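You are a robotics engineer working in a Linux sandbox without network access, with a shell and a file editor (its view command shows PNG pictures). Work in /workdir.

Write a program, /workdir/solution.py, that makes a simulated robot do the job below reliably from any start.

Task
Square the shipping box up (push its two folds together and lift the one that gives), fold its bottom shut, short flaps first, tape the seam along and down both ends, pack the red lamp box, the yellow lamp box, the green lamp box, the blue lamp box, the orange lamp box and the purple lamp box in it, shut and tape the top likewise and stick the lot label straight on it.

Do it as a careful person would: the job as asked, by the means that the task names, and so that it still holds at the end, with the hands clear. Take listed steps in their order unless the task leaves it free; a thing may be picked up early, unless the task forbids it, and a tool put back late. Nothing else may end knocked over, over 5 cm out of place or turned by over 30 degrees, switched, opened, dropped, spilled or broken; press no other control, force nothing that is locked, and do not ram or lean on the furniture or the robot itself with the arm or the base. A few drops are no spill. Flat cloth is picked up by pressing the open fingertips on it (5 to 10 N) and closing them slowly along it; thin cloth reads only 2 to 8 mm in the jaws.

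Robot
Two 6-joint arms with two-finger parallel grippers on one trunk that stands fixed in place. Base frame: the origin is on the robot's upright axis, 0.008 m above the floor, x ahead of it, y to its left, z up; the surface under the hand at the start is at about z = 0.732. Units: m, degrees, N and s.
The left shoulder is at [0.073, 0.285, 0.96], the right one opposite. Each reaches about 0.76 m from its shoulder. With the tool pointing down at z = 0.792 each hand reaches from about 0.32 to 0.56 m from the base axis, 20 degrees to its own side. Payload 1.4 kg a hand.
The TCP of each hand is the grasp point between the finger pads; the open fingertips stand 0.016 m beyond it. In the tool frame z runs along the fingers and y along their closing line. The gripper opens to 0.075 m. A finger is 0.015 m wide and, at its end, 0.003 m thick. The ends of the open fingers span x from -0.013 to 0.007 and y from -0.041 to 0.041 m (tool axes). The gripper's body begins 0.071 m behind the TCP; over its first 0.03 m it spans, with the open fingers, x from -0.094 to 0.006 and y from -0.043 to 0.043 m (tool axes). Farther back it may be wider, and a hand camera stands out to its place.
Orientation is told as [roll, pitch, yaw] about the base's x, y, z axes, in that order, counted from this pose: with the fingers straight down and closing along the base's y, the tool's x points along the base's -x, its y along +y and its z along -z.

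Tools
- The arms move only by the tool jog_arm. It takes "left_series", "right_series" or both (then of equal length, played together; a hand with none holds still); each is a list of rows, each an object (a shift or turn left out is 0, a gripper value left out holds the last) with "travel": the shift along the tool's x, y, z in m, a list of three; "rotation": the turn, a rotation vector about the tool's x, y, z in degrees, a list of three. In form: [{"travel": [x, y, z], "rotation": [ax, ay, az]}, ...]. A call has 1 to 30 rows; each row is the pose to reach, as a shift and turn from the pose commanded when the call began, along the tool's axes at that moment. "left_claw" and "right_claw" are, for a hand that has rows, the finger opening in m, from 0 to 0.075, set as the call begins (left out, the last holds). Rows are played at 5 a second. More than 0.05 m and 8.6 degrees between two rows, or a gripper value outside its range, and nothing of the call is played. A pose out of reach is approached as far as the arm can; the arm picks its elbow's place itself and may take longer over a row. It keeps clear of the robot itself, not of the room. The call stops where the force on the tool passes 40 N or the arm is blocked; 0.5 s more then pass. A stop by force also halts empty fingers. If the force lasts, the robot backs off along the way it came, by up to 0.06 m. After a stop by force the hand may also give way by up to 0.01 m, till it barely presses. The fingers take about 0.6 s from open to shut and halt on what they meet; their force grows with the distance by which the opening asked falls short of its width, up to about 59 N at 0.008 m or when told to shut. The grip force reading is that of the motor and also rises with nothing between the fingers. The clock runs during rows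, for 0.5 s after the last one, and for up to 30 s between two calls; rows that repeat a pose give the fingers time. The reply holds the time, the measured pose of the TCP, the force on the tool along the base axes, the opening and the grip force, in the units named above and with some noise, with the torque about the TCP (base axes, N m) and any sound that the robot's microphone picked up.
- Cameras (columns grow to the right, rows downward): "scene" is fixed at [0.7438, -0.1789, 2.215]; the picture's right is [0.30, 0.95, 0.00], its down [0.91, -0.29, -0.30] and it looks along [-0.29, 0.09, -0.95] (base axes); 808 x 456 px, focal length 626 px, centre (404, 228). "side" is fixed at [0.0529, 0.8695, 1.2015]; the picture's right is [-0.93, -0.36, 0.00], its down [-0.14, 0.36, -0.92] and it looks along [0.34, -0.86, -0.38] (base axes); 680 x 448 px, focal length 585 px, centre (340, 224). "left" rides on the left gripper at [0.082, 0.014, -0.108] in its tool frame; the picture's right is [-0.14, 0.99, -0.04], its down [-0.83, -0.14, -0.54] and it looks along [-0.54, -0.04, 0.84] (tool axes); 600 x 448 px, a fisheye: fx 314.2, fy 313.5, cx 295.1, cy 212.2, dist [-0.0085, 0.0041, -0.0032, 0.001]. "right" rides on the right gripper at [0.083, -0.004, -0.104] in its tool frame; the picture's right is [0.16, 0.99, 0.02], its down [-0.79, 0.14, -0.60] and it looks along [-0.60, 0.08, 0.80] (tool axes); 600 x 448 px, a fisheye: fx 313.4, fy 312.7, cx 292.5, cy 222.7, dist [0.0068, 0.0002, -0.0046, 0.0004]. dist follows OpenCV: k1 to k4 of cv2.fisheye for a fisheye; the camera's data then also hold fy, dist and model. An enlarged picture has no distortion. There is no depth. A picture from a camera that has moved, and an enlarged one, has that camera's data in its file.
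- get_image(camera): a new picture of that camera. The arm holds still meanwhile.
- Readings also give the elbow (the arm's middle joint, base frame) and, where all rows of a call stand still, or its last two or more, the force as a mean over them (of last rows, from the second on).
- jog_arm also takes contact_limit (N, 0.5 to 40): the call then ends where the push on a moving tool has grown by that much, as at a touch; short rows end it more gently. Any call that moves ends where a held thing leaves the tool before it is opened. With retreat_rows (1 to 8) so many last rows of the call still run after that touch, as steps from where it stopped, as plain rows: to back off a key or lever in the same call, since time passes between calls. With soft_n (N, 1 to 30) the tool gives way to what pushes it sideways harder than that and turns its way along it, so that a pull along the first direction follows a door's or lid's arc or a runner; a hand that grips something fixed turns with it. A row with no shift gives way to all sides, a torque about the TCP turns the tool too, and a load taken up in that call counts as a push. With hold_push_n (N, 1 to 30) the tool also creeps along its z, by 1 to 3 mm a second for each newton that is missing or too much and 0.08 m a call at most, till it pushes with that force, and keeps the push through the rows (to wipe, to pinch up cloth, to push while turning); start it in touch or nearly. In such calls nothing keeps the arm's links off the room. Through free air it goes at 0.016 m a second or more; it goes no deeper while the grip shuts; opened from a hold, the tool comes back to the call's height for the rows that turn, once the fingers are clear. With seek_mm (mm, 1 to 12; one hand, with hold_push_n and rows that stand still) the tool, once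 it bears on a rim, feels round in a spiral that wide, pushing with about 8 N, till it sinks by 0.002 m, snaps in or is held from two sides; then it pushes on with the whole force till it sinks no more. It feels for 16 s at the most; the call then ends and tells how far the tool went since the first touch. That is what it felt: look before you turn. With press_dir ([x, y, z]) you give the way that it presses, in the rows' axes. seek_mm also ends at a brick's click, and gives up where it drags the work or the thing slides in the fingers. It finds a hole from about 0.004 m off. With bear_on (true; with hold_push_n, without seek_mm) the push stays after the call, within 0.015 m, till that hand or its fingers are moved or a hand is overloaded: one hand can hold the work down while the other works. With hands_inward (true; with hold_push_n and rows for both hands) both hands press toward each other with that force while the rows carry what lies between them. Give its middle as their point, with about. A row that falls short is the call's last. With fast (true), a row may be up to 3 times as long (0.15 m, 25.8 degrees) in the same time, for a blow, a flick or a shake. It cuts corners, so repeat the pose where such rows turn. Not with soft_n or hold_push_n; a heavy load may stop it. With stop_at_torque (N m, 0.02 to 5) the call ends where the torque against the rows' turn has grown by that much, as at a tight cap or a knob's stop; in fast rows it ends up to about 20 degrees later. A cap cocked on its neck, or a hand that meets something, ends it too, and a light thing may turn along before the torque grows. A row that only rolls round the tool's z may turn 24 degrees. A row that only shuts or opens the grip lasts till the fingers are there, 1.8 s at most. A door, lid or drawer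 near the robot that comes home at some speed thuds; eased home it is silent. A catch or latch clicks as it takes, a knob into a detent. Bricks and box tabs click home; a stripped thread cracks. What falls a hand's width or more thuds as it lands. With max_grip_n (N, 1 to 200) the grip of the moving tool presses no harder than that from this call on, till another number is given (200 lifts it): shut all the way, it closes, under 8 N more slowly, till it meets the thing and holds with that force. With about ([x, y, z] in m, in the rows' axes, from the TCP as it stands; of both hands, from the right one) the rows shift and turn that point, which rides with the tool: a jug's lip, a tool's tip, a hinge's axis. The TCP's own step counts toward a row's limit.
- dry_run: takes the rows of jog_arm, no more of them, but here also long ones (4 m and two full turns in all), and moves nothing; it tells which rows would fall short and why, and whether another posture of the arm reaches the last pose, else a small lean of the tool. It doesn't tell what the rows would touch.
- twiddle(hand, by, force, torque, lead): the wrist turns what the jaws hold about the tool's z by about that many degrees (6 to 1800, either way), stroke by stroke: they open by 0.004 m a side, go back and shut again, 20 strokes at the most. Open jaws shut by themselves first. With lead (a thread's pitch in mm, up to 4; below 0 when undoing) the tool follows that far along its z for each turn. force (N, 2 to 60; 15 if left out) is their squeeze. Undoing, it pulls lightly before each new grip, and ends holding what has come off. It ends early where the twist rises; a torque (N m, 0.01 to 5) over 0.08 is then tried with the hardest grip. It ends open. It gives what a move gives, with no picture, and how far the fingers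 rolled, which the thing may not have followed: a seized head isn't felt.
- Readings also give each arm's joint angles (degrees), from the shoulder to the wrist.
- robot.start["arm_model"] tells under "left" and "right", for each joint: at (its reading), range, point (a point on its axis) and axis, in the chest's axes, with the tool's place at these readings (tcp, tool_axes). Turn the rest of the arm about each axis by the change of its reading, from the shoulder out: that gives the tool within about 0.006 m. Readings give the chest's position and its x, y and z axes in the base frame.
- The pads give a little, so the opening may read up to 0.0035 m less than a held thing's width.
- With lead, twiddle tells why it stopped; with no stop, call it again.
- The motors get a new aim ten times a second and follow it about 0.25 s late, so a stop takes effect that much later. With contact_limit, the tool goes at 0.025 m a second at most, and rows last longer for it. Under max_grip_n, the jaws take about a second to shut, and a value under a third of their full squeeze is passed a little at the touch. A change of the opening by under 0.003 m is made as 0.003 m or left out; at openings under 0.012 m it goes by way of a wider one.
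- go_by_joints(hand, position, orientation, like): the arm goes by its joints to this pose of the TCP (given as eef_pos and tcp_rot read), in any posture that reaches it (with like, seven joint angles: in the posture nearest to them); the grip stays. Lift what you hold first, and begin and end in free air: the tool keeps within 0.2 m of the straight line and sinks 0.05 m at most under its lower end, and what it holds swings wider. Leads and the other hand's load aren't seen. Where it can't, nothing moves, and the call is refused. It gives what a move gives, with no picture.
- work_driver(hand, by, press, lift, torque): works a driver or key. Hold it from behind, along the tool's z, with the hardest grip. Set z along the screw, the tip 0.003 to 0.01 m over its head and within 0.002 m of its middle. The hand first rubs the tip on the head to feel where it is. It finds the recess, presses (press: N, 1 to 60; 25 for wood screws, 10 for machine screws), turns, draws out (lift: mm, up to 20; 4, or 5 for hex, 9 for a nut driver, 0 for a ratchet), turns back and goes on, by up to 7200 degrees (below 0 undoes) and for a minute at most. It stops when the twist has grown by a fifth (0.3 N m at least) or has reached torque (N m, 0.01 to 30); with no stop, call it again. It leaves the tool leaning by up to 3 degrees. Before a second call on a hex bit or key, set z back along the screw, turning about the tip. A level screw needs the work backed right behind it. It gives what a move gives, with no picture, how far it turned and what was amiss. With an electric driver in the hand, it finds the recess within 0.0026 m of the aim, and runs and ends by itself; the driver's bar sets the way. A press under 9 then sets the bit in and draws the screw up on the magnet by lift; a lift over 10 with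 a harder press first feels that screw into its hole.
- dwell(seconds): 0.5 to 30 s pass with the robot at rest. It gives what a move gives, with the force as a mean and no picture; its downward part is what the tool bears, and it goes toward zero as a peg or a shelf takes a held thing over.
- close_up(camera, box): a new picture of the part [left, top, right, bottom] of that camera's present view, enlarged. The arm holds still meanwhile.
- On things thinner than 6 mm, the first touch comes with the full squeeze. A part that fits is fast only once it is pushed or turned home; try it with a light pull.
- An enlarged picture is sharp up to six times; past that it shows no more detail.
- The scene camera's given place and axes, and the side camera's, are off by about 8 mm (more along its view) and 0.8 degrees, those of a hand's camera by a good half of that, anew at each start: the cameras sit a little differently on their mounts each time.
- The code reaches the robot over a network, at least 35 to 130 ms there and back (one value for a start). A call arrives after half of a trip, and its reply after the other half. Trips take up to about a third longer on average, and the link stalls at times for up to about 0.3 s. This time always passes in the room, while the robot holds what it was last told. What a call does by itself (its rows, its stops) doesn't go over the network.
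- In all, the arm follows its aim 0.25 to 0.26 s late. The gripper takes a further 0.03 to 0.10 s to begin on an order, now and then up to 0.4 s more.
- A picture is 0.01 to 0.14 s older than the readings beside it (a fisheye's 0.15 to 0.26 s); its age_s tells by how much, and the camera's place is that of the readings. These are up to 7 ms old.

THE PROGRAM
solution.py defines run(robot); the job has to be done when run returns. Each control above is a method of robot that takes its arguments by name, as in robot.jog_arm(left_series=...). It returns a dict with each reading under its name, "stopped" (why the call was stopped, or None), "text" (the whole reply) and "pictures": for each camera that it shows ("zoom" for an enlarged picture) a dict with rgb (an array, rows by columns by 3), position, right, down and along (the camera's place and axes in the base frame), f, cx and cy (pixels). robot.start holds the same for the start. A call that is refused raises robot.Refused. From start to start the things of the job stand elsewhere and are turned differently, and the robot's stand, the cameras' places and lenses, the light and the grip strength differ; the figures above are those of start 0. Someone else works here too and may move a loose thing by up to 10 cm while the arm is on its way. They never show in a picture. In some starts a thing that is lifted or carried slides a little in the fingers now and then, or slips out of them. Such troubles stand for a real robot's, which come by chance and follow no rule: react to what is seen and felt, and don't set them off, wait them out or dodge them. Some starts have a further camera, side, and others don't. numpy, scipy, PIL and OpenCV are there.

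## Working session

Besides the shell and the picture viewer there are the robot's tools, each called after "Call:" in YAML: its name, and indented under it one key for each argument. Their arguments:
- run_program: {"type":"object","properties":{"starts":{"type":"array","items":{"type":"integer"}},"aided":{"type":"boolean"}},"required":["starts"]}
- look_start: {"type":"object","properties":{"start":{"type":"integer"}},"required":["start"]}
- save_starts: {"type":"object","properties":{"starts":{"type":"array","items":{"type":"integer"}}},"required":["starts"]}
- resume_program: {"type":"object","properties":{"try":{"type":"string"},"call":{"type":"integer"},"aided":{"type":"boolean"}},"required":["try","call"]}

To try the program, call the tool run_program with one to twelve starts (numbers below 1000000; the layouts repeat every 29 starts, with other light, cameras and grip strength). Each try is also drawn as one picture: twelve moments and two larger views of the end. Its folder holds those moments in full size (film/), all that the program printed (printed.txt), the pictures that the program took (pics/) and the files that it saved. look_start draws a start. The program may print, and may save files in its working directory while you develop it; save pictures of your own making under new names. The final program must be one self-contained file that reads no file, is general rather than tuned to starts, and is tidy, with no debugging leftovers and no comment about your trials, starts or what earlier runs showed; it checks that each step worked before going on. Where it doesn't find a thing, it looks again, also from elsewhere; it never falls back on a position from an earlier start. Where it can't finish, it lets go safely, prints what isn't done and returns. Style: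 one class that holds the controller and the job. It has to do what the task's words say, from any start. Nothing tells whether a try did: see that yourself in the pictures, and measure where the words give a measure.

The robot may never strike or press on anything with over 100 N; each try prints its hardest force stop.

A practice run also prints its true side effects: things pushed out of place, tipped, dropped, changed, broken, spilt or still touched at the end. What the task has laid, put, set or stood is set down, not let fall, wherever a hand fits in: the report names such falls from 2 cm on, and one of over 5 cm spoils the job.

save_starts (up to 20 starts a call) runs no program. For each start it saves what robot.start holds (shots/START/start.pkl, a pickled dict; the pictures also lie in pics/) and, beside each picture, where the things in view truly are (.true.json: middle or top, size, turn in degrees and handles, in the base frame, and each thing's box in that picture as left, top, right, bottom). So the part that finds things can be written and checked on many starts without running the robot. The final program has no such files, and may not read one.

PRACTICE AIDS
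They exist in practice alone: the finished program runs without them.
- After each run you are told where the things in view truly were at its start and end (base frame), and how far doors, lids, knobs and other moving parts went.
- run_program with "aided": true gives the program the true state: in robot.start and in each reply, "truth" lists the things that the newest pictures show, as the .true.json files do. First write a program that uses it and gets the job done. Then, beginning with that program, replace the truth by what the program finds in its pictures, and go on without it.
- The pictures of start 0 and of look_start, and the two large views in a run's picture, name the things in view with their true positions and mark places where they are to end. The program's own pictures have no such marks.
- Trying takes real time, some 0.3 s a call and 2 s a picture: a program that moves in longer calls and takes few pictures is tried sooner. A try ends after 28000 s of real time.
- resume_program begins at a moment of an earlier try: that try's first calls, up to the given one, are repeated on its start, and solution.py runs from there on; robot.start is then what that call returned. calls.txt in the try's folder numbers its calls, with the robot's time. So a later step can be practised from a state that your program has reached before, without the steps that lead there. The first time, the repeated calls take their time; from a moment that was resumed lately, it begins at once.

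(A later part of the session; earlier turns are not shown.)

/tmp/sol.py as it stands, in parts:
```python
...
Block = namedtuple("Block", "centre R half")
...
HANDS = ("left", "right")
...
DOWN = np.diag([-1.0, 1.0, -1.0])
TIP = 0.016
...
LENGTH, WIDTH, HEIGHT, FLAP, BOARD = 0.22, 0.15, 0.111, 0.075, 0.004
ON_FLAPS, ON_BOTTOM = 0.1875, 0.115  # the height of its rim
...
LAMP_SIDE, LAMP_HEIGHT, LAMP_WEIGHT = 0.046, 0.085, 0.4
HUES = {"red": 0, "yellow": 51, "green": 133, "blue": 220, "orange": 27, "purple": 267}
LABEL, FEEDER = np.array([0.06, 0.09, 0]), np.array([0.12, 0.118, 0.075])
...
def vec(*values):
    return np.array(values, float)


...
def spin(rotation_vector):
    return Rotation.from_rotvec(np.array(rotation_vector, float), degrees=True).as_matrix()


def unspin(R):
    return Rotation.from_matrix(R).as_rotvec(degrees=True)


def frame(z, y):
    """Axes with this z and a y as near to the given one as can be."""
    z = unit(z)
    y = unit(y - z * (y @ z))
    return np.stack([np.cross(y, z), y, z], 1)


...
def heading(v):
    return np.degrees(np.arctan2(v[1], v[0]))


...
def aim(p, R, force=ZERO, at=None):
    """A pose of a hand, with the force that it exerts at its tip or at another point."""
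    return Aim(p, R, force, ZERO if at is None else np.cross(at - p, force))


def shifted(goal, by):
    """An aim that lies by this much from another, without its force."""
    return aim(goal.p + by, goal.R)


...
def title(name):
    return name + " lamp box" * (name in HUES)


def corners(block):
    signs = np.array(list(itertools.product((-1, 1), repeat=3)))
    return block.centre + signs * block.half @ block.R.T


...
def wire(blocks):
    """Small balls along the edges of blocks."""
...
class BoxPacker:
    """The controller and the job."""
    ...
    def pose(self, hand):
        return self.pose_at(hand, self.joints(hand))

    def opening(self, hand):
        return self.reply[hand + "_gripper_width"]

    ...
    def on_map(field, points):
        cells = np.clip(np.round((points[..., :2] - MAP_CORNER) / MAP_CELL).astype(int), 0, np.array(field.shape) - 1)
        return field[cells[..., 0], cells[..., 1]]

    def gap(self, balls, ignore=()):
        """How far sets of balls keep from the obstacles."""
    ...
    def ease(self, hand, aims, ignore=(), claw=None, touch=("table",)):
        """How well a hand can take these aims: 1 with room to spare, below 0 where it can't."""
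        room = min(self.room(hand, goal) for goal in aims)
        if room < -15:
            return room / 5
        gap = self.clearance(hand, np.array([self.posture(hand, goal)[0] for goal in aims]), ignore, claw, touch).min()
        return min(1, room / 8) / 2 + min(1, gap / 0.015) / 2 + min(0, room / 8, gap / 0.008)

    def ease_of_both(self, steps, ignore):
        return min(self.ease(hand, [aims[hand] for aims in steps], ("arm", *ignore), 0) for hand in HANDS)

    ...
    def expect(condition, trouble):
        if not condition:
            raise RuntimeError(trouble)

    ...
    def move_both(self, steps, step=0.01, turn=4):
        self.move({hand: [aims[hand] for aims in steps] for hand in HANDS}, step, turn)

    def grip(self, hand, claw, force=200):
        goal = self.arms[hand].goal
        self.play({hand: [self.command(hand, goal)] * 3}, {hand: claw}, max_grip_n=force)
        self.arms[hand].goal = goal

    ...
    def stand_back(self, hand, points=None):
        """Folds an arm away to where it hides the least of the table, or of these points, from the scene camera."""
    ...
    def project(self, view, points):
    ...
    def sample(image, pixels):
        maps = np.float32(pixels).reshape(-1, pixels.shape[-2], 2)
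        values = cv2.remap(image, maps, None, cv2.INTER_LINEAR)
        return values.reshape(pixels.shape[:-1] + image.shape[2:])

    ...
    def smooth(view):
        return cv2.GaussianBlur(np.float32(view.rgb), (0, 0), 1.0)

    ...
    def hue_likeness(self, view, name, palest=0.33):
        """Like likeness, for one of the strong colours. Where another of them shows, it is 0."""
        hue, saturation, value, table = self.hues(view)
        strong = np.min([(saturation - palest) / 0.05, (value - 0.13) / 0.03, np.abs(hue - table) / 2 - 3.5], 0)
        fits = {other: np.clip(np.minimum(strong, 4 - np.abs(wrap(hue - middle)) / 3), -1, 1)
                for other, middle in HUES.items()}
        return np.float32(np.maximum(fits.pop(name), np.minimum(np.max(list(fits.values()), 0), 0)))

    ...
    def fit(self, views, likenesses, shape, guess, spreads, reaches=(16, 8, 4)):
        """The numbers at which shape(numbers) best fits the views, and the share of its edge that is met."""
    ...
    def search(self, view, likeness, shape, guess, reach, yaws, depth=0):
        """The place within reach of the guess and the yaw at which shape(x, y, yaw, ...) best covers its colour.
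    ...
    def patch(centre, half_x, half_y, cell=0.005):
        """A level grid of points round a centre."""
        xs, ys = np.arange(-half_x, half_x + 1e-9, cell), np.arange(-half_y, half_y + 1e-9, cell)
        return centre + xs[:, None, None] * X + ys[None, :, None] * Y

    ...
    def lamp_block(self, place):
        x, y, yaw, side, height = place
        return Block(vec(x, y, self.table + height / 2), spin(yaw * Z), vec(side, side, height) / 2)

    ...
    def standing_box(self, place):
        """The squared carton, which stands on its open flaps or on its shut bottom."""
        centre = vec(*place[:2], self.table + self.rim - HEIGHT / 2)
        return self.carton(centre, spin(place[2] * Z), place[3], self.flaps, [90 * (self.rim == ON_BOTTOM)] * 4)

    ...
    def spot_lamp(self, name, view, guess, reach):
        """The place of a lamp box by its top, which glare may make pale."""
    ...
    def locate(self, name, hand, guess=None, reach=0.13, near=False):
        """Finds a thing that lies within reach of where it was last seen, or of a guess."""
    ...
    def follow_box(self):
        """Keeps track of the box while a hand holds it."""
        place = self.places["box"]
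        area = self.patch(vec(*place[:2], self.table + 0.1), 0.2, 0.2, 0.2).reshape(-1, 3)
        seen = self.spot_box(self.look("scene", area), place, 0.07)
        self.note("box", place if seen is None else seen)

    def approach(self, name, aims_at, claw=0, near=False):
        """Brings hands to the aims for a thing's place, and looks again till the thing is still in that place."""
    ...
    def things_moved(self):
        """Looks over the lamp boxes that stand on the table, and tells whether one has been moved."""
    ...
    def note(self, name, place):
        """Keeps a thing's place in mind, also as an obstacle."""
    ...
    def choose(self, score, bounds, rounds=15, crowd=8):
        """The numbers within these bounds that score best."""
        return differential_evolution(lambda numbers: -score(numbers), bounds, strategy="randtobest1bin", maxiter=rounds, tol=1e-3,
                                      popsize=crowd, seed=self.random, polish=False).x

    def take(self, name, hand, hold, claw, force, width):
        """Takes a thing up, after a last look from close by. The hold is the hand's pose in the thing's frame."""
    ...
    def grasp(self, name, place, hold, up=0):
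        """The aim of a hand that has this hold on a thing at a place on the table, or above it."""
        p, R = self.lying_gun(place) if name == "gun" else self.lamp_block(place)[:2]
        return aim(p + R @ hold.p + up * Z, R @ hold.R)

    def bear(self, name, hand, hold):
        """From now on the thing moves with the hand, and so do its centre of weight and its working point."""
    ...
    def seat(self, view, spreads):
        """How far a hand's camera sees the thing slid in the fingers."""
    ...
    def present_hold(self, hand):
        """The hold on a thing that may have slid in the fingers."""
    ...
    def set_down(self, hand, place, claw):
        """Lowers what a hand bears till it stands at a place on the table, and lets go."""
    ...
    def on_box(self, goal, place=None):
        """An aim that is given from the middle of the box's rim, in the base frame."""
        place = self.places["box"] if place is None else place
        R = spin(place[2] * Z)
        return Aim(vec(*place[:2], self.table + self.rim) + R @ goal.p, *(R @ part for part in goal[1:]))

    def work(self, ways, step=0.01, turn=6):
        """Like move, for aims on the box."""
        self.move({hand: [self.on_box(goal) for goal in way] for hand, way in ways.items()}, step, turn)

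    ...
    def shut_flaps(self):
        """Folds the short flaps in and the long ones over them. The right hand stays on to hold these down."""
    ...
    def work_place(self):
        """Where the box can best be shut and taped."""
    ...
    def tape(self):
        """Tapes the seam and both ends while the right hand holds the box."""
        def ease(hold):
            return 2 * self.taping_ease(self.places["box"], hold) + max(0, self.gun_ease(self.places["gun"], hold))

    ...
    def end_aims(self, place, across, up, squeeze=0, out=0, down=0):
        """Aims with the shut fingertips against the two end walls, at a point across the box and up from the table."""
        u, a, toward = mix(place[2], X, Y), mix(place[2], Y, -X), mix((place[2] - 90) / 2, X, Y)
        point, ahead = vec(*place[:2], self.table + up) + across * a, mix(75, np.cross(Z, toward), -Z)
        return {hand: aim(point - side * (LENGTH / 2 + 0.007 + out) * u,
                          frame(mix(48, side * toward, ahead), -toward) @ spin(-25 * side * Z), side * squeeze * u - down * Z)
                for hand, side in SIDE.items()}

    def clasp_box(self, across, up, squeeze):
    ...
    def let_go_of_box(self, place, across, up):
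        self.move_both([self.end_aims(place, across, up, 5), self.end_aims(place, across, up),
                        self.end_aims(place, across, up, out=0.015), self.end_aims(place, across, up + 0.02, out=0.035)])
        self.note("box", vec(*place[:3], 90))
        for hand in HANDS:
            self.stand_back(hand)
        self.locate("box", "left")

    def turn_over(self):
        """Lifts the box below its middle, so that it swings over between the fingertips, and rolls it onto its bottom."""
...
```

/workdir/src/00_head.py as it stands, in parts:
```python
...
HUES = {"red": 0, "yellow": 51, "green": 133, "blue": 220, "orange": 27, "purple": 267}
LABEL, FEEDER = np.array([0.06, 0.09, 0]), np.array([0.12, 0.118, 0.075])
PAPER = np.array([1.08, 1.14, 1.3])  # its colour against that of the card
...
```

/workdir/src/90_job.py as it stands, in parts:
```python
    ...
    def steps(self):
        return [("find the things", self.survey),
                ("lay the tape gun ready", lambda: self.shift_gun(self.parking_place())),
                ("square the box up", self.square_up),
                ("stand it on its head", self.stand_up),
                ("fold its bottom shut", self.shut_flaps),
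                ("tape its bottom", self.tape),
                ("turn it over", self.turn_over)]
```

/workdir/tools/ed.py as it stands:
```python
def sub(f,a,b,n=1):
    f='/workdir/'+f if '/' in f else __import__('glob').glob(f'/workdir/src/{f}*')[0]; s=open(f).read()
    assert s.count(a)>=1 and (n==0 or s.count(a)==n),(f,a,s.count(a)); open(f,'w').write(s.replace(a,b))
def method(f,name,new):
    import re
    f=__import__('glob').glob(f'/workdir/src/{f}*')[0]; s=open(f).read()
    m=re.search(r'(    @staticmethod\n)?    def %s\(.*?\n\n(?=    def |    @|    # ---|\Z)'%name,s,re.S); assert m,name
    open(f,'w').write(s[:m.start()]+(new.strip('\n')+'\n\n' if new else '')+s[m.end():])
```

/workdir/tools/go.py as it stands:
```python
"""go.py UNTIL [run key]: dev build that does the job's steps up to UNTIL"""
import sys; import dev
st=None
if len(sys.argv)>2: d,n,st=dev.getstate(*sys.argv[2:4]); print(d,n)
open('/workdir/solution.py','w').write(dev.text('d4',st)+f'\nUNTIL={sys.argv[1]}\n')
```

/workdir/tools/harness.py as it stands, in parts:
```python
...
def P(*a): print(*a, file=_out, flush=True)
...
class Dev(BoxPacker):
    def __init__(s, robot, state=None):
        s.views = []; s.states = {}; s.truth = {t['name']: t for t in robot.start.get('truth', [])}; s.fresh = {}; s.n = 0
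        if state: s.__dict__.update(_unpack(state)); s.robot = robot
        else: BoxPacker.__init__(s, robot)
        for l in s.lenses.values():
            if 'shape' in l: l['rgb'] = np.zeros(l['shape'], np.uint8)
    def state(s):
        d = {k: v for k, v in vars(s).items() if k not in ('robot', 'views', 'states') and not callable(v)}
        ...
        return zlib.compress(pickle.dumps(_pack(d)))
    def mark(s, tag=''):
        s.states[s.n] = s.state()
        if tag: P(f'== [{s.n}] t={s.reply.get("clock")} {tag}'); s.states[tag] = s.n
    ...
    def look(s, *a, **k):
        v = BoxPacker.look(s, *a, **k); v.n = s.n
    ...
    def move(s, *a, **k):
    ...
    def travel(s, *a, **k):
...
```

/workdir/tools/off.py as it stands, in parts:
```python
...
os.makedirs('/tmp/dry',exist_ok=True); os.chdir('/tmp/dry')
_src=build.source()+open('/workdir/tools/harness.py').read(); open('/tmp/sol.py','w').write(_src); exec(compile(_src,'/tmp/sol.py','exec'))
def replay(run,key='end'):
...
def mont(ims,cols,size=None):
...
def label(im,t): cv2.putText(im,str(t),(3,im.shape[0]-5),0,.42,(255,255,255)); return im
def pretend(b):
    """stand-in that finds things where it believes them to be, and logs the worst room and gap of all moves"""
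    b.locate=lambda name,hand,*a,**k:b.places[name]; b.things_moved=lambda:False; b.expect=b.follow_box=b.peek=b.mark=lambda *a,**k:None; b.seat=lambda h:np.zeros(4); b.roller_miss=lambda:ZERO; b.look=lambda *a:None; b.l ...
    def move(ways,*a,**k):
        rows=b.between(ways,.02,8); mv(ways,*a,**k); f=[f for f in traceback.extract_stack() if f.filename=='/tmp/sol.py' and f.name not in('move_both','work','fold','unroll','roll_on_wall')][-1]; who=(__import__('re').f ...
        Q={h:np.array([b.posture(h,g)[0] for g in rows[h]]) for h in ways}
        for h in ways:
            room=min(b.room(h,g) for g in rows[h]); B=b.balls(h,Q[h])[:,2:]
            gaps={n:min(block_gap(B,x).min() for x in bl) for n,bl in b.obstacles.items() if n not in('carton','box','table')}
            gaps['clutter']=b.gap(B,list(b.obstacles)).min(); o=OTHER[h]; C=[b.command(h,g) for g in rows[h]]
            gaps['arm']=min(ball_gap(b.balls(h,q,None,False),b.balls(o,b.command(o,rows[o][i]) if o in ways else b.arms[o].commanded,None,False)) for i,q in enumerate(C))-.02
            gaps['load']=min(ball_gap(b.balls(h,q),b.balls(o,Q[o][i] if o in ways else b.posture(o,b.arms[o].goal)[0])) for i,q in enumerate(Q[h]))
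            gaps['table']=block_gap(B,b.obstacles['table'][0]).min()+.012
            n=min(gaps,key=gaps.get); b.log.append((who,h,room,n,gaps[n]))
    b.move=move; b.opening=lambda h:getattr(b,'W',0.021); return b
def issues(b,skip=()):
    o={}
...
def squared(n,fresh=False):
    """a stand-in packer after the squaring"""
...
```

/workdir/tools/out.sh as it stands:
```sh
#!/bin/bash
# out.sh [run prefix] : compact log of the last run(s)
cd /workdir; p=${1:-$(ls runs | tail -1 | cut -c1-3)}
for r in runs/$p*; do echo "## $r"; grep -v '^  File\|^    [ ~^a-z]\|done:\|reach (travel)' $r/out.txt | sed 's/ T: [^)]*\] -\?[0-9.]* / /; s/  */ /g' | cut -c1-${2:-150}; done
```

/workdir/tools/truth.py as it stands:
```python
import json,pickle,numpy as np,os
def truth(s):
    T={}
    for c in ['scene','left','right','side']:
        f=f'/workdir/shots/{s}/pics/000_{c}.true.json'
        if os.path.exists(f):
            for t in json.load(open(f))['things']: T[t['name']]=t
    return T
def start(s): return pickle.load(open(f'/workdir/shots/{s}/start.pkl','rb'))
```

View /workdir/view/a.png

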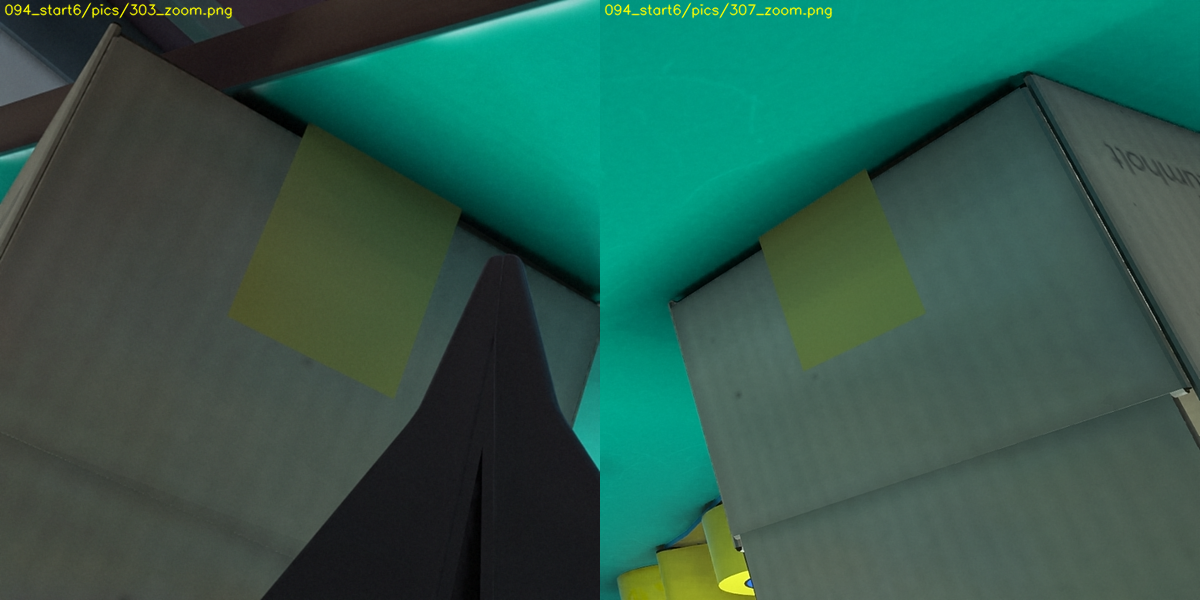

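```bash
cd /workdir
./py - <<'E'
import ed
ed.method('35','lamp_block','''    def lamp_block(self, place):
        """A lamp box that stands, or that is tipped over by 90 degrees."""
        x, y, yaw, side, height, tipped = place
        return Block(vec(x, y, self.table + (side if tipped else height) / 2), spin(yaw * Z) @ spin(tipped * Y),
                     vec(side, side, height) / 2)
''')
ed.method('40','spot_lamp','''    def spot_lamp(self, name, view, guess, reach):
        """The place of a lamp box by its upper face, which glare may make pale."""
        def top(place):
            return [corners(self.lamp_block(place))[slice(4) if place[5] else slice(1, 8, 2)]]
        size = min(150, np.ptp(self.project(view, top(vec(*guess[:5], 0))[0]), axis=0).mean())
        kernel, light = np.ones((2 * int(size / 12) + 1,) * 2), self.smooth(view).max(-1)
        for palest in (0.33, 0.2):
            likeness = self.hue_likeness(view, name, palest)
            place, score = self.search(view, cv2.morphologyEx(likeness, cv2.MORPH_CLOSE, kernel), top, guess, reach,
                                       np.arange(0, 90 + guess[5], 10), LAMP_SIDE if guess[5] else LAMP_HEIGHT)
            middle = self.project(view, self.patch(top(place)[0].mean(0), 0.015, 0.015, 0.002))
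            lit = np.clip(20 * (light / (1 + np.percentile(self.sample(light, middle), 35)) - 0.8), -1, likeness)
            place, met = self.fit([view], [cv2.morphologyEx(np.float32(lit), cv2.MORPH_CLOSE, kernel)], top, place,
                                  (0.01, 0.01, 20, 0.001, 0.0003, 0), (int(size / 8) + 3, 4))
            if score > 0.55 and met > 0.55:
                return place
        return None
''')
ed.sub('40','vec(0.5, -0.34, 0, LAMP_SIDE, LAMP_HEIGHT)','vec(0.5, -0.34, 0, LAMP_SIDE, LAMP_HEIGHT, 0)')
ed.method('50','take','''    def take(self, name, hand, best_hold, claw, force, width):
        """Takes a thing up, after a last look from close by. A hold is the hand's pose in the thing's frame."""
        for _ in range(3):
            place = self.approach(name, lambda place: {hand: self.grasp(name, place, best_hold(), 0.08)}, claw, True)
            hold = best_hold()
            self.move({hand: [self.grasp(name, place, hold, up) for up in (0.05, 0)]})
            self.grip(hand, 0, force)
            if abs(self.opening(hand) - width) < 0.007:
                self.bear(name, hand, hold)
                self.move({hand: [self.grasp(name, place, hold, 0.04)]})
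                return hold
            self.grip(hand, claw)
            self.move({hand: [self.grasp(name, place, hold, 0.08)]})
        raise RuntimeError(f"the {hand} hand gets no hold of the {title(name)}")
''')
ed.sub('50','self.take("gun", "left", hold, 0.05, 200, 0.021)','self.take("gun", "left", lambda: hold, 0.05, 200, 0.021)')
ed.method('70','let_go_of_box','''    def leave_box_at(self, end, place, across, up):
        """Slides the clasped box from its place to another, and lets go."""
        self.move_both([self.end_aims(step, across, up, 7, down=0.7) for step in np.linspace(place, end, 4)], 0.008, 3)
        self.move_both([self.end_aims(end, across, up, 4), self.end_aims(end, across, up),
                        self.end_aims(end, across, up, out=0.015), self.end_aims(end, across, up + 0.02, out=0.035)])
        self.note("box", end)
        for hand in HANDS:
            self.stand_back(hand)
        self.locate("box", "left")

    def slide_box(self, end):
        self.leave_box_at(end, self.clasp_box(0, 0.085, 7), 0, 0.085)
''')
ed.sub('70','''        self.let_go_of_box(place, across, up)''','''        self.things_moved()
        self.leave_box_at(self.packing_place(), place, across, up)''')
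E
cat > src/75_pack.py <<'E'
    # ------------------------------------------------------------------ packing

    @staticmethod
    def lamp_holds(height, leans):
        """Poses of the hand on the upper end of a lamp box, in its frame."""
        axes = [spin(yaw * Z) @ spin(lean * Y) @ DOWN for lean in leans for yaw in range(0, 360, 90)]
        return [aim((0.078 - height / 2 - 0.012 * np.hypot(*R[:2, 2])) * Z + TIP * R[:, 2], R) for R in axes]

    def lamp_ease(self, name, place, hold):
        return self.ease("right", [self.grasp(name, place, hold, up) for up in (0, 0.08)], (name,), place[3] + 0.016)

    def best_lamp_hold(self, name):
        """An upright hold if one can be had; of equal ones, that which is nearest to the hand's pose."""
        def score(hold):
            turn = np.linalg.norm(unspin(self.grasp(name, place, hold).R @ self.pose("right").R.T))
            return self.lamp_ease(name, place, hold) + 0.45 * (hold.R[2, 2] < -0.99) - 0.3 * hold.R[2, 2] - turn / 2000
        place = self.places[name]
        return max(self.lamp_holds(place[4], (45, -45, 55, -55) if place[5] else (0, 15, -15, 30, -30, 45, -45)), key=score)

    def handy_place(self, name, hold):
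        """A place where a lamp box can be set down with this hold and taken again with an upright one."""
        def score(numbers):
            place = vec(*numbers, *self.places[name][3:5], 0)
            free = min(1, self.on_map(self.inland, place) / 0.02 - 2.5, self.gap(wire([self.lamp_block(place)]), ("table",)) / 0.03)
            if free < 0.5:
                return free - 9
            upright = max(self.lamp_ease(name, place, other) for other in self.lamp_holds(place[4], [0]))
            return free + min(upright, self.lamp_ease(name, place, hold)) - np.linalg.norm((place - self.places[name])[:2])
        return vec(*self.choose(score, [(0.3, 0.56), (-0.55, -0.1), (-180, 180)], 5, 12), *self.places[name][3:5], 0)

    @staticmethod
    def way_in(slot, hold, height):
        """Aims that lower a lamp box into its slot. In the far row it leans, which leaves the fingers room."""
        along, across = slot
        far, camera = across > 0, 180 * (along < 0)
        steps = [(0.035, 0.21, 20), (0.03, 0.15, 13), (0.025, 0.1, 8), (0.035, 0.03, 8), (across, 0.004, 8)] if far else \
                [(across + 0.01, 0.21, 20), (across + 0.005, 0.15, 13), (across, 0.1, 4), (across, 0.03, 0), (across, 0.001, 0)]
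        turn, floor = spin(90 * round((camera - heading(hold.R[:, 0])) / 90) * Z), BOARD * (1 + bool(along)) - ON_BOTTOM
        return [aim(vec(along, a, floor + up) + spin(lean * X) @ turn @ (hold.p + height / 2 * Z), spin(lean * X) @ turn @ hold.R)
                for a, up, lean in steps]

    def packing_place(self):
        """Where the right hand reaches all the slots, with room round the lamp boxes."""
        def score(numbers):
            place = vec(*numbers, 90)
            free = min(1, self.gap(wire(self.standing_box(place)[::3]), ("box", "table")) / 0.07, self.on_map(self.inland, place) / 0.02 - 4.5)
            room = min(self.room("right", self.on_box(goal, place)) for goal in aims)
            sliding = self.ease_of_both([self.end_aims(place, 0.015, 0.09, out=out) for out in (0, 0.035)], ["box"])
            return 2 * free + min(1, room / 8) + sliding - np.abs(place - self.places["box"]) @ (1, 1, 0.002, 0)
        hold = self.lamp_holds(LAMP_HEIGHT, [0])[0]
        aims = [goal for slot in SLOTS for goal in self.way_in(slot, hold, LAMP_HEIGHT)[:3]]
        return vec(*self.choose(score, [(0.37, 0.5), (-0.14, 0.06), (-75, -42)], 10, 6), 90)

    def pack(self, name, slot):
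        """Stands a lamp box in its slot. One that can't be taken upright is first brought to where it can."""
        for _ in range(3):
            side, height = self.locate(name, "right")[3:5]
            hold = self.take(name, "right", partial(self.best_lamp_hold, name), side + 0.016, 12, side)
            if hold.R[2, 2] < -0.99:
                break
            self.set_down("right", self.handy_place(name, hold), side + 0.016)
        self.expect(self.arms["right"].load, "the hand gets no upright hold")
        self.travel("right", self.on_box(self.way_in(slot, hold, height)[0]))
        self.follow_box()
        way = self.way_in(slot, self.present_hold("right"), height)
        self.work({"right": way[:3]}, 0.015)
        self.work({"right": way[3:]})
        P("   miss", (1000 * (self.pose("right").p - self.arms["right"].goal.p) @ spin(self.places["box"][2] * Z)).round())
        self.arms["right"].load = None
        self.grip("right", side + 0.01)
        self.work({"right": [shifted(way[-1], 0.03 * Z), *way[2:0:-1]]}, 0.015)
        guess = vec(*self.on_box(aim(vec(*slot, 0), DOWN)).p[:2], 0, side, height + 1.5 * BOARD, 0)
        seen = self.spot_lamp(name, self.look("right"), guess, 0.03)
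        P("   packed", name, None if seen is None else (seen - guess)[:2] @ spin(self.places["box"][2] * Z)[:2, :2], self.fresh.get(title(name)))

E
./py - <<'E'
import ed
ed.sub('00','LABEL, FEEDER =','SLOTS = [(along, across) for across in (0.046, -0.018) for along in (-0.068, 0.068, 0)]\nLABEL, FEEDER =')
ed.sub('90','''                ("turn it over", self.turn_over)]''','''                ("turn it over", self.turn_over),
                *((f"pack the {title(name)}", partial(self.pack, name, slot)) for name, slot in zip(HUES, SLOTS)),
                ("slide it back", lambda: self.slide_box(self.work_place())),
                ("fold its top shut", self.shut_flaps),
                ("tape its top", self.tape)]''')
ed.sub('tools/harness.py','''        else: BoxPacker.__init__(s, robot)
''','''        else: BoxPacker.__init__(s, robot)
        for k in HUES:
            if k in s.places and len(s.places[k]) == 5: s.places[k] = np.r_[s.places[k], 0]
''')
ed.sub('tools/harness.py','''    def mark(s''','''    def note(s, k, p): return BoxPacker.note(s, k, np.r_[p, 0] if k in HUES and len(p) == 5 else p)
    def mark(s''')
E
cat tools/drycheck2.py tools/both.sh; sed -n 1,60p exp/e47.py
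```

```text
from off import *
for n in map(int,sys.argv[1:]):
    b=squared(n); t=time.process_time(); g=b.places['gun']; h=0
    try:
        b.stand_up(); p=b.places['box']; b.shut_flaps(); b.tape(); e=max(b.taping_ease(p,h) for h in b.gun_holds(True)); b.turn_over()
    except RuntimeError as e: print(e,[f.name for f in traceback.extract_tb(e.__traceback__)][1:4],traceback.extract_tb(e.__traceback__)[1].line); continue
    print(n,*p[:3].round(3),'in%.2f'%b.on_map(b.inland,p),'%.1f'%e,'reparked'*(g is not b.places['gun']),issues(b,[('take','gun'),('lay_gun','gun'),('set_down','gun')]),'cpu',round(time.process_time()-t),flush=True)
#!/bin/bash
# runs a script over all layouts on two cores
cd /workdir; export OMP_NUM_THREADS=1 OPENBLAS_NUM_THREADS=1
./py $1 $(seq 0 14) > /tmp/o1 2>&1 & ./py $1 $(seq 15 29) > /tmp/o2 2>&1; wait; cat /tmp/o1 /tmp/o2 | cut -c1-${2:-220}
def run(robot):
    b=Bot(robot); T=0.733; fake=robot.__class__.__name__=='Fake'
    B=Box(b,T+0.115); B.set((0.42,0.02),-52); fl=dict(l=0,r=0,f=0,b=0)
    global EXTRA; EXTRA=lambda pose:([],plates(B,fl)[1:])
    def hold(x,y,yaw,z,F,out=0,dl=75,k=50):
        u=cs(yaw,X,Y); c=V(x,y,T+z)+0.03*np.cross(Z,u); w=cs((yaw-90)/2,X,Y); d=cs(dl,np.cross(Z,w),-Z); o={}
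        for h,sg in(('left',1),('right',-1)):
            R=frame(cs(k,sg*w,d),-w)@rv(Z*25*-sg)
            p=c-sg*(0.117+out)*u; o[h]=ptip(b,h,p,R,sg*F*u)
        return o
    def play(W,**k): b.move(left=[w['left'] for w in W],right=[w['right'] for w in W],**k)
    play([hold(0.42,0.02,-52,0.09,10),hold(0.42,0.02,-52,0.085,5),hold(0.42,0.02,-52,0.085,0,0.015),hold(0.42,0.02,-52,0.22,0,0.04)],step=0.012,turn=5)
    b.move(left=jway(b,'left',V(0.25,0.45,1.05),rpy(0,-10,30)),claw={'left':0}); b.move(right=jway(b,'right',V(0.25,-0.35,1.0),rpy(0,0,0)),claw={'right':0.075})
    def look():
        b.zoom('scene',V(0.42,-0.2,0.8),0.5); t=b.truth['shipping box inside']
        if not fake: B.set(t['top'],(t['yaw']+145)%180-145)
        P(b.n,B.c,B.yaw,[(k[:3],B.loc(V(*v['centre'])).round(3).tolist(),round(v['yaw']-B.yaw)%90,v['tilt']) for k,v in b.truth.items() if 'lamp' in k and v['centre'][1]>-0.15]); b.save()
    look(); L={k.split()[0]:v for k,v in b.truth.items() if 'lamp' in k}
    L0=dict(red=(.316,-.224,42),yellow=(.383,-.257,-160),green=(.384,-.418,-133),blue=(.371,-.509,38),orange=(.493,-.281,177),purple=(.378,-.332,-2))
    a=b.arm['right']
    for (k,(x,y,w)),(su,row) in zip(L0.items(),[(-1,1),(0,1),(1,1),(-1,0),(0,0),(1,0)]):
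        sg=-1 if su<0 else 1; az=np.degrees(np.arctan2(y+.3,x-.06)); w=(w-(az+sg*60)+45)%90-45+az+sg*60
        p=V(x,y,T+0.088-0.006); R=rpy(0,0,w)
        b.move(right=jway(b,'right',p+0.07*Z,R),claw={'right':0.068}); b.move(right=(p,R),step=0.015); b.grip('right',0,max_grip_n=12); P(k,b.r['right_gripper_width'],b.r['right_grasp_force'])
        def at(u,aa,z,lean): Q=rv(B.u*lean); return B(u,aa,-0.115+0.008+z)+Q@(0.082*Z),Q@rpy(0,0,B.yaw+90+sg*90)
        u=su*0.068; a0=0.025 if row else -0.018
        b.move(right=(p+0.12*Z,R)); b.move(right=jway(b,'right',*at(0.17,-0.05,0.21,12))+[at(u,a0+0.01,0.21,20)])
        b.move(right=[at(u,a0+0.005,0.15,13),at(u,a0,0.10,8 if row else 4)]+([at(u,0.035,0.03,8),at(u,0.046,0.004,8)] if row else [at(u,a0,0.03,0),at(u,a0,0.001,0)]),step=0.015); b.show('set',['right'])
        if su==0: b.pic('right')
        b.grip('right',0.056); P(b.r.get('heard'))
        b.move(right=[at(u,0.043 if row else a0,0.035,8*row),at(u,a0,0.10,8),at(u,a0,0.14,13),at(0.17,-0.05,0.14,5)]); 
        if su>=0: look()
    b.move(right=jway(b,'right',V(0.25,-0.35,1.0),rpy(0,0,0))); look()
```

```bash
cd /workdir && cat > tools/drycheck3.py <<'E'
from off import *
for n in map(int,sys.argv[1:]):
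    b=squared(n); t=time.process_time(); del b.obstacles['carton']; b.note('box',b.work_place()); b.spot_lamp=lambda *a:None; E=[]; tk=b.take
    def take(name,hand,best,*a):
        if name in HUES:
            h=best(); e=b.lamp_ease(name,b.places[name],h); l=np.degrees(np.arccos(-h.R[2,2])); b.W=a[-1]
            if l>1 or e<.6: E.append(f'{name[0]}{l:.0f}:{e:.1f}')
        else: b.W=.021
        return tk(name,hand,best,*a)
    b.take=take
    try:
        b.turn_over(); p=b.places['box']
        for name,slot in zip(HUES,SLOTS):
            if name in b.places: b.pack(name,slot)
        b.slide_box(b.work_place()); w=b.places['box']; b.shut_flaps(); b.tape()
    except RuntimeError as e: print(n,e,[f.name for f in traceback.extract_tb(e.__traceback__)][1:4],traceback.extract_tb(e.__traceback__)[1].line); continue
    print(n,*p[:3].round(2),'|',*w[:3].round(2),*E,issues(b,[('take','gun'),('set_down','gun')]+[(w,k) for k in HUES for w in('take','set_down')]),'cpu',round(time.process_time()-t),flush=True)
E
bash tools/both.sh tools/drycheck3.py 330
```

```text
Traceback (most recent call last):
  File "/workdir/tools/drycheck3.py", line 14, in <module>
    if name in b.places: b.pack(name,slot)
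                         ~~~~~~^^^^^^^^^^^
  File "/tmp/sol.py", line 1737, in pack
    hold = self.take(name, "right", partial(self.best_lamp_hold, name), side + 0.016, 12, side)
  File "/workdir/tools/drycheck3.py", line 9, in take
    return tk(name,hand,best,*a)
  File "/tmp/sol.py", line 1114, in take
    self.bear(name, hand, hold)
    ~~~~~~~~~^^^^^^^^^^^^^^^^^^
  File "/tmp/sol.py", line 1142, in bear
    load.faces = self.slid(load.faces, self.seat(view, (0.01, 0.005, 0.01, 3, 5, 3)))
                                       ~~~~~~~~~^^^^^^^^^^^^^^^^^^^^^^^^^^^^^^^^^^^^
TypeError: pretend.<locals>.<lambda>() takes 1 positional argument but 2 were given
Traceback (most recent call last):
  File "/workdir/tools/drycheck3.py", line 14, in <module>
    if name in b.places: b.pack(name,slot)
                         ~~~~~~^^^^^^^^^^^
  File "/tmp/sol.py", line 1737, in pack
    hold = self.take(name, "right", partial(self.best_lamp_hold, name), side + 0.016, 12, side)
  File "/workdir/tools/drycheck3.py", line 9, in take
    return tk(name,hand,best,*a)
  File "/tmp/sol.py", line 1114, in take
    self.bear(name, hand, hold)
    ~~~~~~~~~^^^^^^^^^^^^^^^^^^
  File "/tmp/sol.py", line 1142, in bear
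    load.faces = self.slid(load.faces, self.seat(view, (0.01, 0.005, 0.01, 3, 5, 3)))
                                       ~~~~~~~~~^^^^^^^^^^^^^^^^^^^^^^^^^^^^^^^^^^^^
TypeError: pretend.<locals>.<lambda>() takes 1 positional argument but 2 were given
```

```bash
cd /workdir && sed -i 's/b.seat=lambda h:np.zeros(4)/b.seat=lambda *a:np.zeros(6)/' tools/off.py && time bash tools/both.sh tools/drycheck3.py 330
```

```text
0 0.42 0.02 -61.09 | 0.45 0.05 -76.43 leave_box_at/r/clutter:3 .across/l/arm:-4 .start/l/arm:-22 .up/l/arm:-17 .up/r/arm:-17 .onto/l/arm:-7 .press/l/arm:-5 .give_way/r/robot:-17 .down/l/room:-2 .off/l/room:-2 cpu 22
1 0.45 -0.0 -63.59 | 0.46 0.03 -79.53 g45:-0.5 b30:1.0 .across/l/load:-1 .start/l/arm:-2 .up/l/arm:4 .up/r/arm:4 .give_way/r/robot:-8 cpu 27
2 0.42 0.02 -60.21 | 0.46 0.02 -79.97 o30:1.0 p30:1.0 .across/l/load:-1 .start/l/arm:1 .give_way/r/robot:-3 cpu 28
3 0.43 0.02 -60.59 | 0.46 0.03 -78.33 .across/l/load:-1 .start/l/arm:-1 .up/l/arm:3 .up/r/arm:3 .give_way/r/robot:-15 cpu 20
4 0.44 0.01 -56.38 | 0.46 0.02 -79.85 r45:1.0 y15:1.0 o0:0.6 p30:1.0 leave_box_at/r/room:-16 .across/l/load:-1 .start/l/arm:1 .give_way/r/robot:-1 cpu 30
5 0.45 -0.02 -60.89 | 0.45 0.02 -79.02 r30:1.0 leave_box_at/r/room:-12 set_down/l/clutter:-2 take/l/clutter:-2 .across/l/load:-1 .start/l/arm:1 .give_way/r/robot:-2 cpu 32
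6 0.46 -0.03 -69.39 | 0.47 0.03 -79.27 o45:1.0 p45:1.0 .off_short/r/room:-2 set_down/l/label:3 .across/l/load:-1 .start/l/arm:0 .give_way/r/robot:-12 cpu 42
7 0.43 0.02 -52.6 | 0.46 0.03 -78.0 b30:1.0 p30:1.0 leave_box_at/r/room:-15 .off_short/r/room:-2 .across/l/load:-1 .give_way/r/robot:-2 cpu 28
8 0.4 -0.01 -61.23 | 0.43 0.06 -73.72 p15:1.0 leave_box_at/r/clutter:3 .across/l/load:0 .give_way/r/robot:-13 cpu 26
9 0.43 0.02 -61.54 | 0.44 0.06 -75.78 .off_short/r/room:-2 .across/l/load:-1 .start/l/arm:4 .give_way/r/robot:-17 cpu 22
10 0.39 0.02 -58.67 | 0.45 0.05 -76.2 p15:1.0 leave_box_at/r/clutter:2 .off_short/r/room:-3 .across/l/arm:-2 .start/l/arm:-19 .up/l/arm:-15 .up/r/arm:-15 .onto/l/arm:-4 .press/l/arm:-3 .give_way/r/robot:-15 .down/l/room:-2 .off/l/room:-2 cpu 27
11 0.46 -0.0 -59.57 | 0.47 0.02 -79.93 r30:1.0 o45:1.0 leave_box_at/r/room:-15 .off_short/r/room:-3 .across/l/load:-1 .start/l/arm:-1 .give_way/r/robot:-10 cpu 26
12 0.43 0.02 -61.05 | 0.47 0.02 -80.58 g0:0.5 .off_short/r/room:-5 .across/l/load:-1 .start/l/arm:-1 .give_way/r/robot:-9 cpu 22
13 0.4 0.05 -55.11 | 0.47 0.03 -79.03 b30:1.0 .off_short/r/room:-5 .across/l/load:-1 .start/l/arm:0 .give_way/r/robot:-14 cpu 24
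14 0.43 -0.02 -64.56 | 0.47 0.02 -80.43 b30:1.0 p30:1.0 .across/l/load:-1 .start/l/arm:-1 .give_way/r/robot:-8 cpu 29
15 0.47 -0.04 -67.03 | 0.47 0.02 -80.89 r15:1.0 o15:1.0 leave_box_at/r/room:-2 .across/l/load:-1 .start/l/arm:-2 .give_way/r/robot:-4 cpu 26
16 0.43 0.02 -52.38 | 0.46 0.03 -78.95 g30:1.0 b30:1.0 leave_box_at/r/room:-15 .off_short/r/room:-12 .across/l/load:-1 .give_way/r/robot:-1 cpu 27
17 0.44 0.01 -58.59 | 0.47 0.03 -80.05 r30:1.0 .off_short/r/room:-7 .across/l/load:-1 .start/l/arm:4 .give_way/r/robot:-1 cpu 23
18 0.41 0.03 -54.09 | 0.42 0.06 -74.79 pack/r/clutter:-1 .across/l/load:0 .give_way/r/robot:-12 cpu 30
19 0.42 0.02 -60.27 | 0.47 0.03 -79.72 p30:1.0 .off_short/r/room:-6 .across/l/load:-1 .give_way/r/robot:-2 cpu 26
20 0.38 0.06 -52.96 | 0.43 0.06 -74.47 y30:1.0 .across/l/load:0 .give_way/r/robot:-15 cpu 27
21 0.39 0.06 -44.49 | 0.47 0.02 -78.73 p15:1.0 leave_box_at/r/room:-13 .across/l/load:-1 .start/l/arm:0 .give_way/r/robot:-11 cpu 29
22 0.45 -0.09 -71.66 | 0.44 0.05 -75.91 r30:-2.3 y30:1.0 g45:0.0 b15:1.0 o0:0.2 take/r/room:-5 .across/l/load:-1 .start/l/arm:4 .give_way/r/robot:-16 cpu 29
23 0.46 -0.12 -74.52 | 0.46 0.03 -78.94 r45:-6.9 y0:0.5 g15:1.0 b30:-1.7 p30:1.0 take/r/room:-35 pack/r/orange:-7 .off_short/r/room:-8 .across/l/load:-1 .give_way/r/robot:2 cpu 29
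24 0.41 0.03 -54.68 | 0.42 0.06 -74.23 .across/l/load:-1 .give_way/r/robot:-14 cpu 22
25 0.4 0.03 -58.96 | 0.46 0.03 -79.64 g30:1.0 leave_box_at/r/clutter:2 .across/l/load:-1 .start/l/arm:2 .give_way/r/robot:-3 cpu 31
26 0.42 0.05 -51.04 | 0.44 0.05 -76.13 b15:1.0 leave_box_at/r/room:-13 .off_short/r/room:-1 .across/l/load:-1 .give_way/r/robot:-16 cpu 26
27 0.38 0.05 -58.87 | 0.45 0.05 -77.74 .off_short/r/room:-2 .across/l/load:-1 .start/l/arm:1 .give_way/r/robot:-16 cpu 23
28 0.44 0.02 -60.56 | 0.44 0.06 -74.99 .off_short/r/room:-1 set_down/l/label:2 set_down/l/feeder:-1 take/l/feeder:-1 take/l/label:2 .across/l/load:-1 .give_way/r/robot:-19 cpu 28
29 0.42 0.02 -61.09 | 0.47 0.03 -77.09 leave_box_at/r/clutter:3 .across/l/load:-1 .start/l/arm:1 .give_way/r/robot:-17 cpu 22
real	6m54.460s
user	13m28.630s
sys	0m2.581s
```

```bash
cd /workdir && ./py tools/go.py 15 093 s6
```

```text
/workdir/runs/093_start6 238
```

Call:
resume_program:
  try: "093_start6"
  call: 238
  aided: true

```text
start 6: the program ran to its end; ended at 858 s after 211 calls; force stops 0; side effects: small carton front top is still touched; small carton back top is still touched; picture: runs/095_start6/film.png
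truly, at the start (base frame, m): red lamp box middle [0.498, -0.524, 0.777], turned 70.0 degrees; shipping box inside top [0.45, -0.009, 0.813], turned -81.0 degrees; yellow lamp box middle [0.495, -0.355, 0.777], turned -109.0 degrees; green lamp box middle [0.524, -0.287, 0.777], turned -173.0 degrees; blue lamp box middle [0.408, -0.385, 0.777], turned 87.0 degrees; orange lamp box middle [0.627, -0.336, 0.777], turned 89.0 degrees; purple lamp box middle [0.648, -0.413, 0.777], turned -55.0 degrees; lot label middle [0.488, 0.412, 0.809], turned -63.0 degrees; shipping box left bottom flap middle [0.404, 0.019, 0.743], turned to 0.0 degrees (shut 90.0, open 0.0); shipping box front bottom flap middle [0.406, -0.016, 0.736], turned to 0.0 degrees (shut 90.0, open 0.0); shipping box right bottom flap middle [0.44, -0.198, 0.739], turned to -0.0 degrees (shut 90.0, open 0.0); shipping box back bottom flap middle [0.43, -0.164, 0.745], turned to 0.0 degrees (shut 90.0, open 0.0); shipping box left wall middle [0.493, 0.034, 0.743], turned to 2.0 degrees (shut 90.0, open 0.0); shipping box back wall middle [0.523, -0.149, 0.745], turned to 178.0 degrees (shut 90.0, open 0.0); shipping box left top flap middle [0.581, 0.049, 0.743], turned to 0.0 degrees (shut 90.0, open 0.0); shipping box front top flap middle [0.591, 0.015, 0.736], turned to 0.0 degrees (shut 90.0, open 0.0)
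truly, at the end (base frame, m): shipping box middle [0.529, 0.046, 0.792], turned -69.0 degrees; red lamp box middle [0.48, 0.096, 0.784], turned -69.0 degrees; shipping box inside top [0.458, 0.018, 0.742], turned -69.0 degrees; yellow lamp box middle [0.538, -0.045, 0.784], turned 112.0 degrees; green lamp box middle [0.501, 0.024, 0.781], turned -156.0 degrees; blue lamp box middle [0.422, 0.07, 0.784], turned -71.0 degrees; orange lamp box middle [0.472, -0.055, 0.784], turned -67.0 degrees; purple lamp box middle [0.444, 0.011, 0.781], turned -158.0 degrees; lot label middle [0.488, 0.412, 0.809], turned -63.0 degrees; shipping box front top flap middle [0.494, 0.032, 0.847], turned to 90.3 degrees (shut 90.0, open 0.0); shipping box back top flap middle [0.423, 0.001, 0.849], turned to 87.1 degrees (shut 90.0, open 0.0); shipping box right top flap middle [0.484, -0.052, 0.844], turned to 90.0 degrees (shut 90.0, open 0.0); shipping box left top flap middle [0.432, 0.086, 0.844], turned to 90.0 degrees (shut 90.0, open 0.0); shipping box back wall middle [0.387, -0.012, 0.792], turned to 91.3 degrees (shut 90.0, open 0.0); shipping box right wall middle [0.499, -0.087, 0.792], turned to 88.7 degrees (shut 90.0, open 0.0); shipping box front bottom flap middle [0.494, 0.032, 0.736], turned to 90.0 degrees (shut 90.0, open 0.0)
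truly, parts that move: shipping box left bottom flap turns from 90 (shut) to 0 (open) degrees: 0 at the start, 0 to 90 on the way, 89.7 at the end; shipping box front bottom flap turns from 90 (shut) to 0 (open) degrees: 0 at the start, 0 to 90.3 on the way, 90 at the end; shipping box right bottom flap turns from 90 (shut) to 0 (open) degrees: -0 at the start, -0 to 90 on the way, 89.7 at the end; shipping box back bottom flap turns from 90 (shut) to 0 (open) degrees: 0 at the start, 0 to 90.3 on the way, 90.1 at the end; shipping box left wall turns from 90 (shut) to 0 (open) degrees: 2 at the start, 2 to 88.7 on the way, 88.7 at the end; shipping box back wall turns from 90 (shut) to 0 (open) degrees: 178 at the start, 91.3 to 178 on the way, 91.3 at the end; shipping box left top flap turns from 90 (shut) to 0 (open) degrees: 0 at the start, 0 to 97.9 on the way, 90 at the end; shipping box front top flap turns from 90 (shut) to 0 (open) degrees: 0 at the start, -0.8 to 90.3 on the way, 90.3 at the end
```

```bash
cd /workdir && bash tools/out.sh "" 230 | awk '/seat/{c++; if(c%4==2||c%4==3)next} {print}' | sed "s/'name.*'centre'//; s/'size.*'yaw'//; s/'foot.*//"
```

```text
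## runs/095_start6
 box [ 0.4456 0.0389 -73.2992 87.2823] 0.88
 apart 0.22501430953296672
 [245] lifted 167 in [0.514, 0.063, 0.841] th [87.4, 87.4] ft=1 lb=90 lt=1 rb=90 rt=0
 [247] back 133 in [0.423, 0.037, 0.809] th [87.4, 87.4] ft=1 lb=90 lt=1 rb=90 rt=0
 [249] set 90 in None th [87.4, 87.4] fb=90 ft=1 lb=89 lt=1 rb=90 rt=0
 box [ 0.4523 -0.0428 -70.1298 93.1782] 0.97
== [255] t=511.4 s7
 seat red [ 0.0039 0.0002 0.0135 0.5127 -16.0876 -0.1513] 0.5
 box [ 0.4525 -0.0444 -70.2443 93.971 ] 0.79
 seat red [-0.0029 0. -0.0197 0.1162 -1.2708 -0.0449] 0.48
 miss [-3. 2. 24.]
 packed red [0.001 0.0125] {: [0.483, 0.044, 0.785], : -69.0, 'tilt': 0, 
== [274] t=542.1 s8
 seat yellow [ 0.0008 0.0003 0.0036 -0.1946 -10.6594 -0.3782] 0.81
 box [ 0.4607 -0.0403 -70.9254 94.0652] 0.88
 seat yellow [ 0.0009 0. -0.0058 -0.0115 -15.6022 0.0341] 0.53
 miss [-0. -1. 7.]
 packed yellow None {: [0.541, -0.117, 0.785], : 108.0, 'tilt': 0, 
== [294] t=575.9 s9
 seat green [ 0.0244 0.0007 0.0046 -0.8569 1.0413 0.7926] 0.21
 box [ 0.4733 -0.0502 -74.6235 93.0852] 1.02
 seat green [ 0.0004 0.0003 0.0212 -0.1164 -5.6746 0.5615] 0.43
[308] reach -4.4 right [ 42. 49. 23. 91. 104. -69.]
 miss [ 0. -1. 3.]
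[311] reach -2.9 right [ 40. 55. 25. 89. 101. -69.]
 packed green [ 0.0027 -0.0026] {: [0.516, -0.042, 0.781], : -164.0, 'tilt': 0, 
== [313] t=604.3 s10
 seat blue [ 0.001 0.0007 0.0059 1.6977 -12.2727 -0.2183] 0.57
 box [ 0.4753 -0.0485 -76.0207 93.545 ] 0.94
 seat blue [-0.001 0.0001 -0.0111 -0.0693 2.5573 -0.3314] 0.52
 miss [-1. 1. 12.]
 packed blue [0.0112 0.0029] {: [0.446, 0.01, 0.784], : -76.0, 'tilt': 0, 
== [332] t=634.5 s11
 seat orange [ 0.0012 0.0004 0.007 0.2652 -0.2269 -0.2113] 0.73
 seat orange [ 0.0017 -0.0002 -0.0032 0.0983 -2.5762 0.2353] 1.0
 seat orange [ 0.001 0.0002 0.0026 1.7989 -10.2562 0.7606] 0.88
 box [ 0.4753 -0.0488 -76.1626 93.6234] 0.94
 seat orange [ 0.0004 0.0001 -0.0014 0.0619 -7.2629 0.4201] 0.31
 miss [-0. 1. 4.]
 packed orange [-0.0021 0.0032] {: [0.477, -0.118, 0.784], : -77.0, 'tilt': 0, 
== [372] t=694.3 s12
 seat purple [0. 0. 0. 0. 0. 0.] 0.0
 seat purple [0.0007 0.0002 0.0033 0.0131 0.853 0.7084] 0.18
 seat purple [-0.0001 -0. -0.0001 -0.0503 -0.0068 0.0454] 0.27
 box [ 0.4754 -0.0484 -76.0055 93.5536] 0.96
 seat purple [ 0.0048 0. 0.0243 -0.0842 3.0015 1.1176] 0.25
 miss [-0. 0. 5.]
 packed purple [-0.0025 0.0012] {: [0.459, -0.05, 0.781], : -167.0, 'tilt': 0, 
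== [409] t=753.6 s13
 box [ 0.4755 -0.0486 -75.9288 93.7364] 0.98
 apart 0.22684695611248762
 box [ 0.4554 0.036 -76.8335 93.3039] 0.96
== [419] t=781.1 s14
 box [ 0.4555 0.0346 -77.0647 94.5129] 0.97
 box [ 0.455 0.0351 -77.2228 93.7806] 0.97
 miss left [ 7. -2. 2.]
 [423] (0, 56, 0, 0) 90 in [0.453, 0.041, 0.742] th [87.4, 92.6] bb=90 bt=0 ft=0 rb=89 rt=97
 box [ 0.4541 0.0381 -77.1144 92.3063] 0.91
 box [ 0.4539 0.038 -77.0121 92.5468] 1.03
 miss right [-7. -0. 1.]
 [429] (0, 56, 0, 56) 90 in None th [87.4, 92.6] bb=90 bt=0 fb=90 ft=0 lb=89 lt=97
 box [ 0.4537 0.0377 -76.9447 92.4449] 1.0
 box [ 0.456 0.0248 -74.6949 92.1713] 1.01
 miss right [-9. -9. 3.]
 [434] (0, 90, 0, 90) 90 in [0.455, 0.028, 0.742] th [87.4, 92.6] bt=0 ft=0 lb=89 lt=85 rt=95
 box [ 0.4569 0.0238 -74.3838 91.2761] 0.78
 miss left [-1. 3. 7.]
 [437] (0, 90, 40, 90) 90 in None th [88.7, 91.3] bb=90 bt=0 ft=36 lb=89 lt=87 rt=96
 box [ 0.4577 0.0169 -67.7682 89.9643] 0.78
 miss left [-5. 6. 0.]
 [440] (0, 90, 90, 90) 90 in None th [88.7, 91.3] bt=-1 fb=90 ft=89 lb=89 lt=89 rt=89
 box [ 0.4583 0.0172 -68.2762 90.8463] 0.88
 box [ 0.4588 0.0175 -68.828 91.0488] 0.93
 miss left [ -5. -17. 1.]
 [447] (90, 90, 90, 90) 90 in None th [88.7, 91.3] bt=90 ft=90 lb=89 lt=90 rt=90
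== [449] t=857.6 s15
== [449] t=857.6 end
```

```bash
cd /workdir
./py - <<'E'
from off import *
b,V=replay('095')
R=[v for v in V if v.camera=='right']; print([v.n for v in R])
def im(v): return label(v.rgb[...,::-1].copy(),v.n)
mont([im(v) for v in R[:12]+R[-7:-3]],4,(450,336))
E
```

```text
[259, 263, 268, 274, 278, 282, 288, 294, 298, 302, 307, 313, 317, 321, 326, 332, 336, 340, 344, 353, 356, 360, 366, 372, 376, 380, 384, 393, 397, 403, 409]
```

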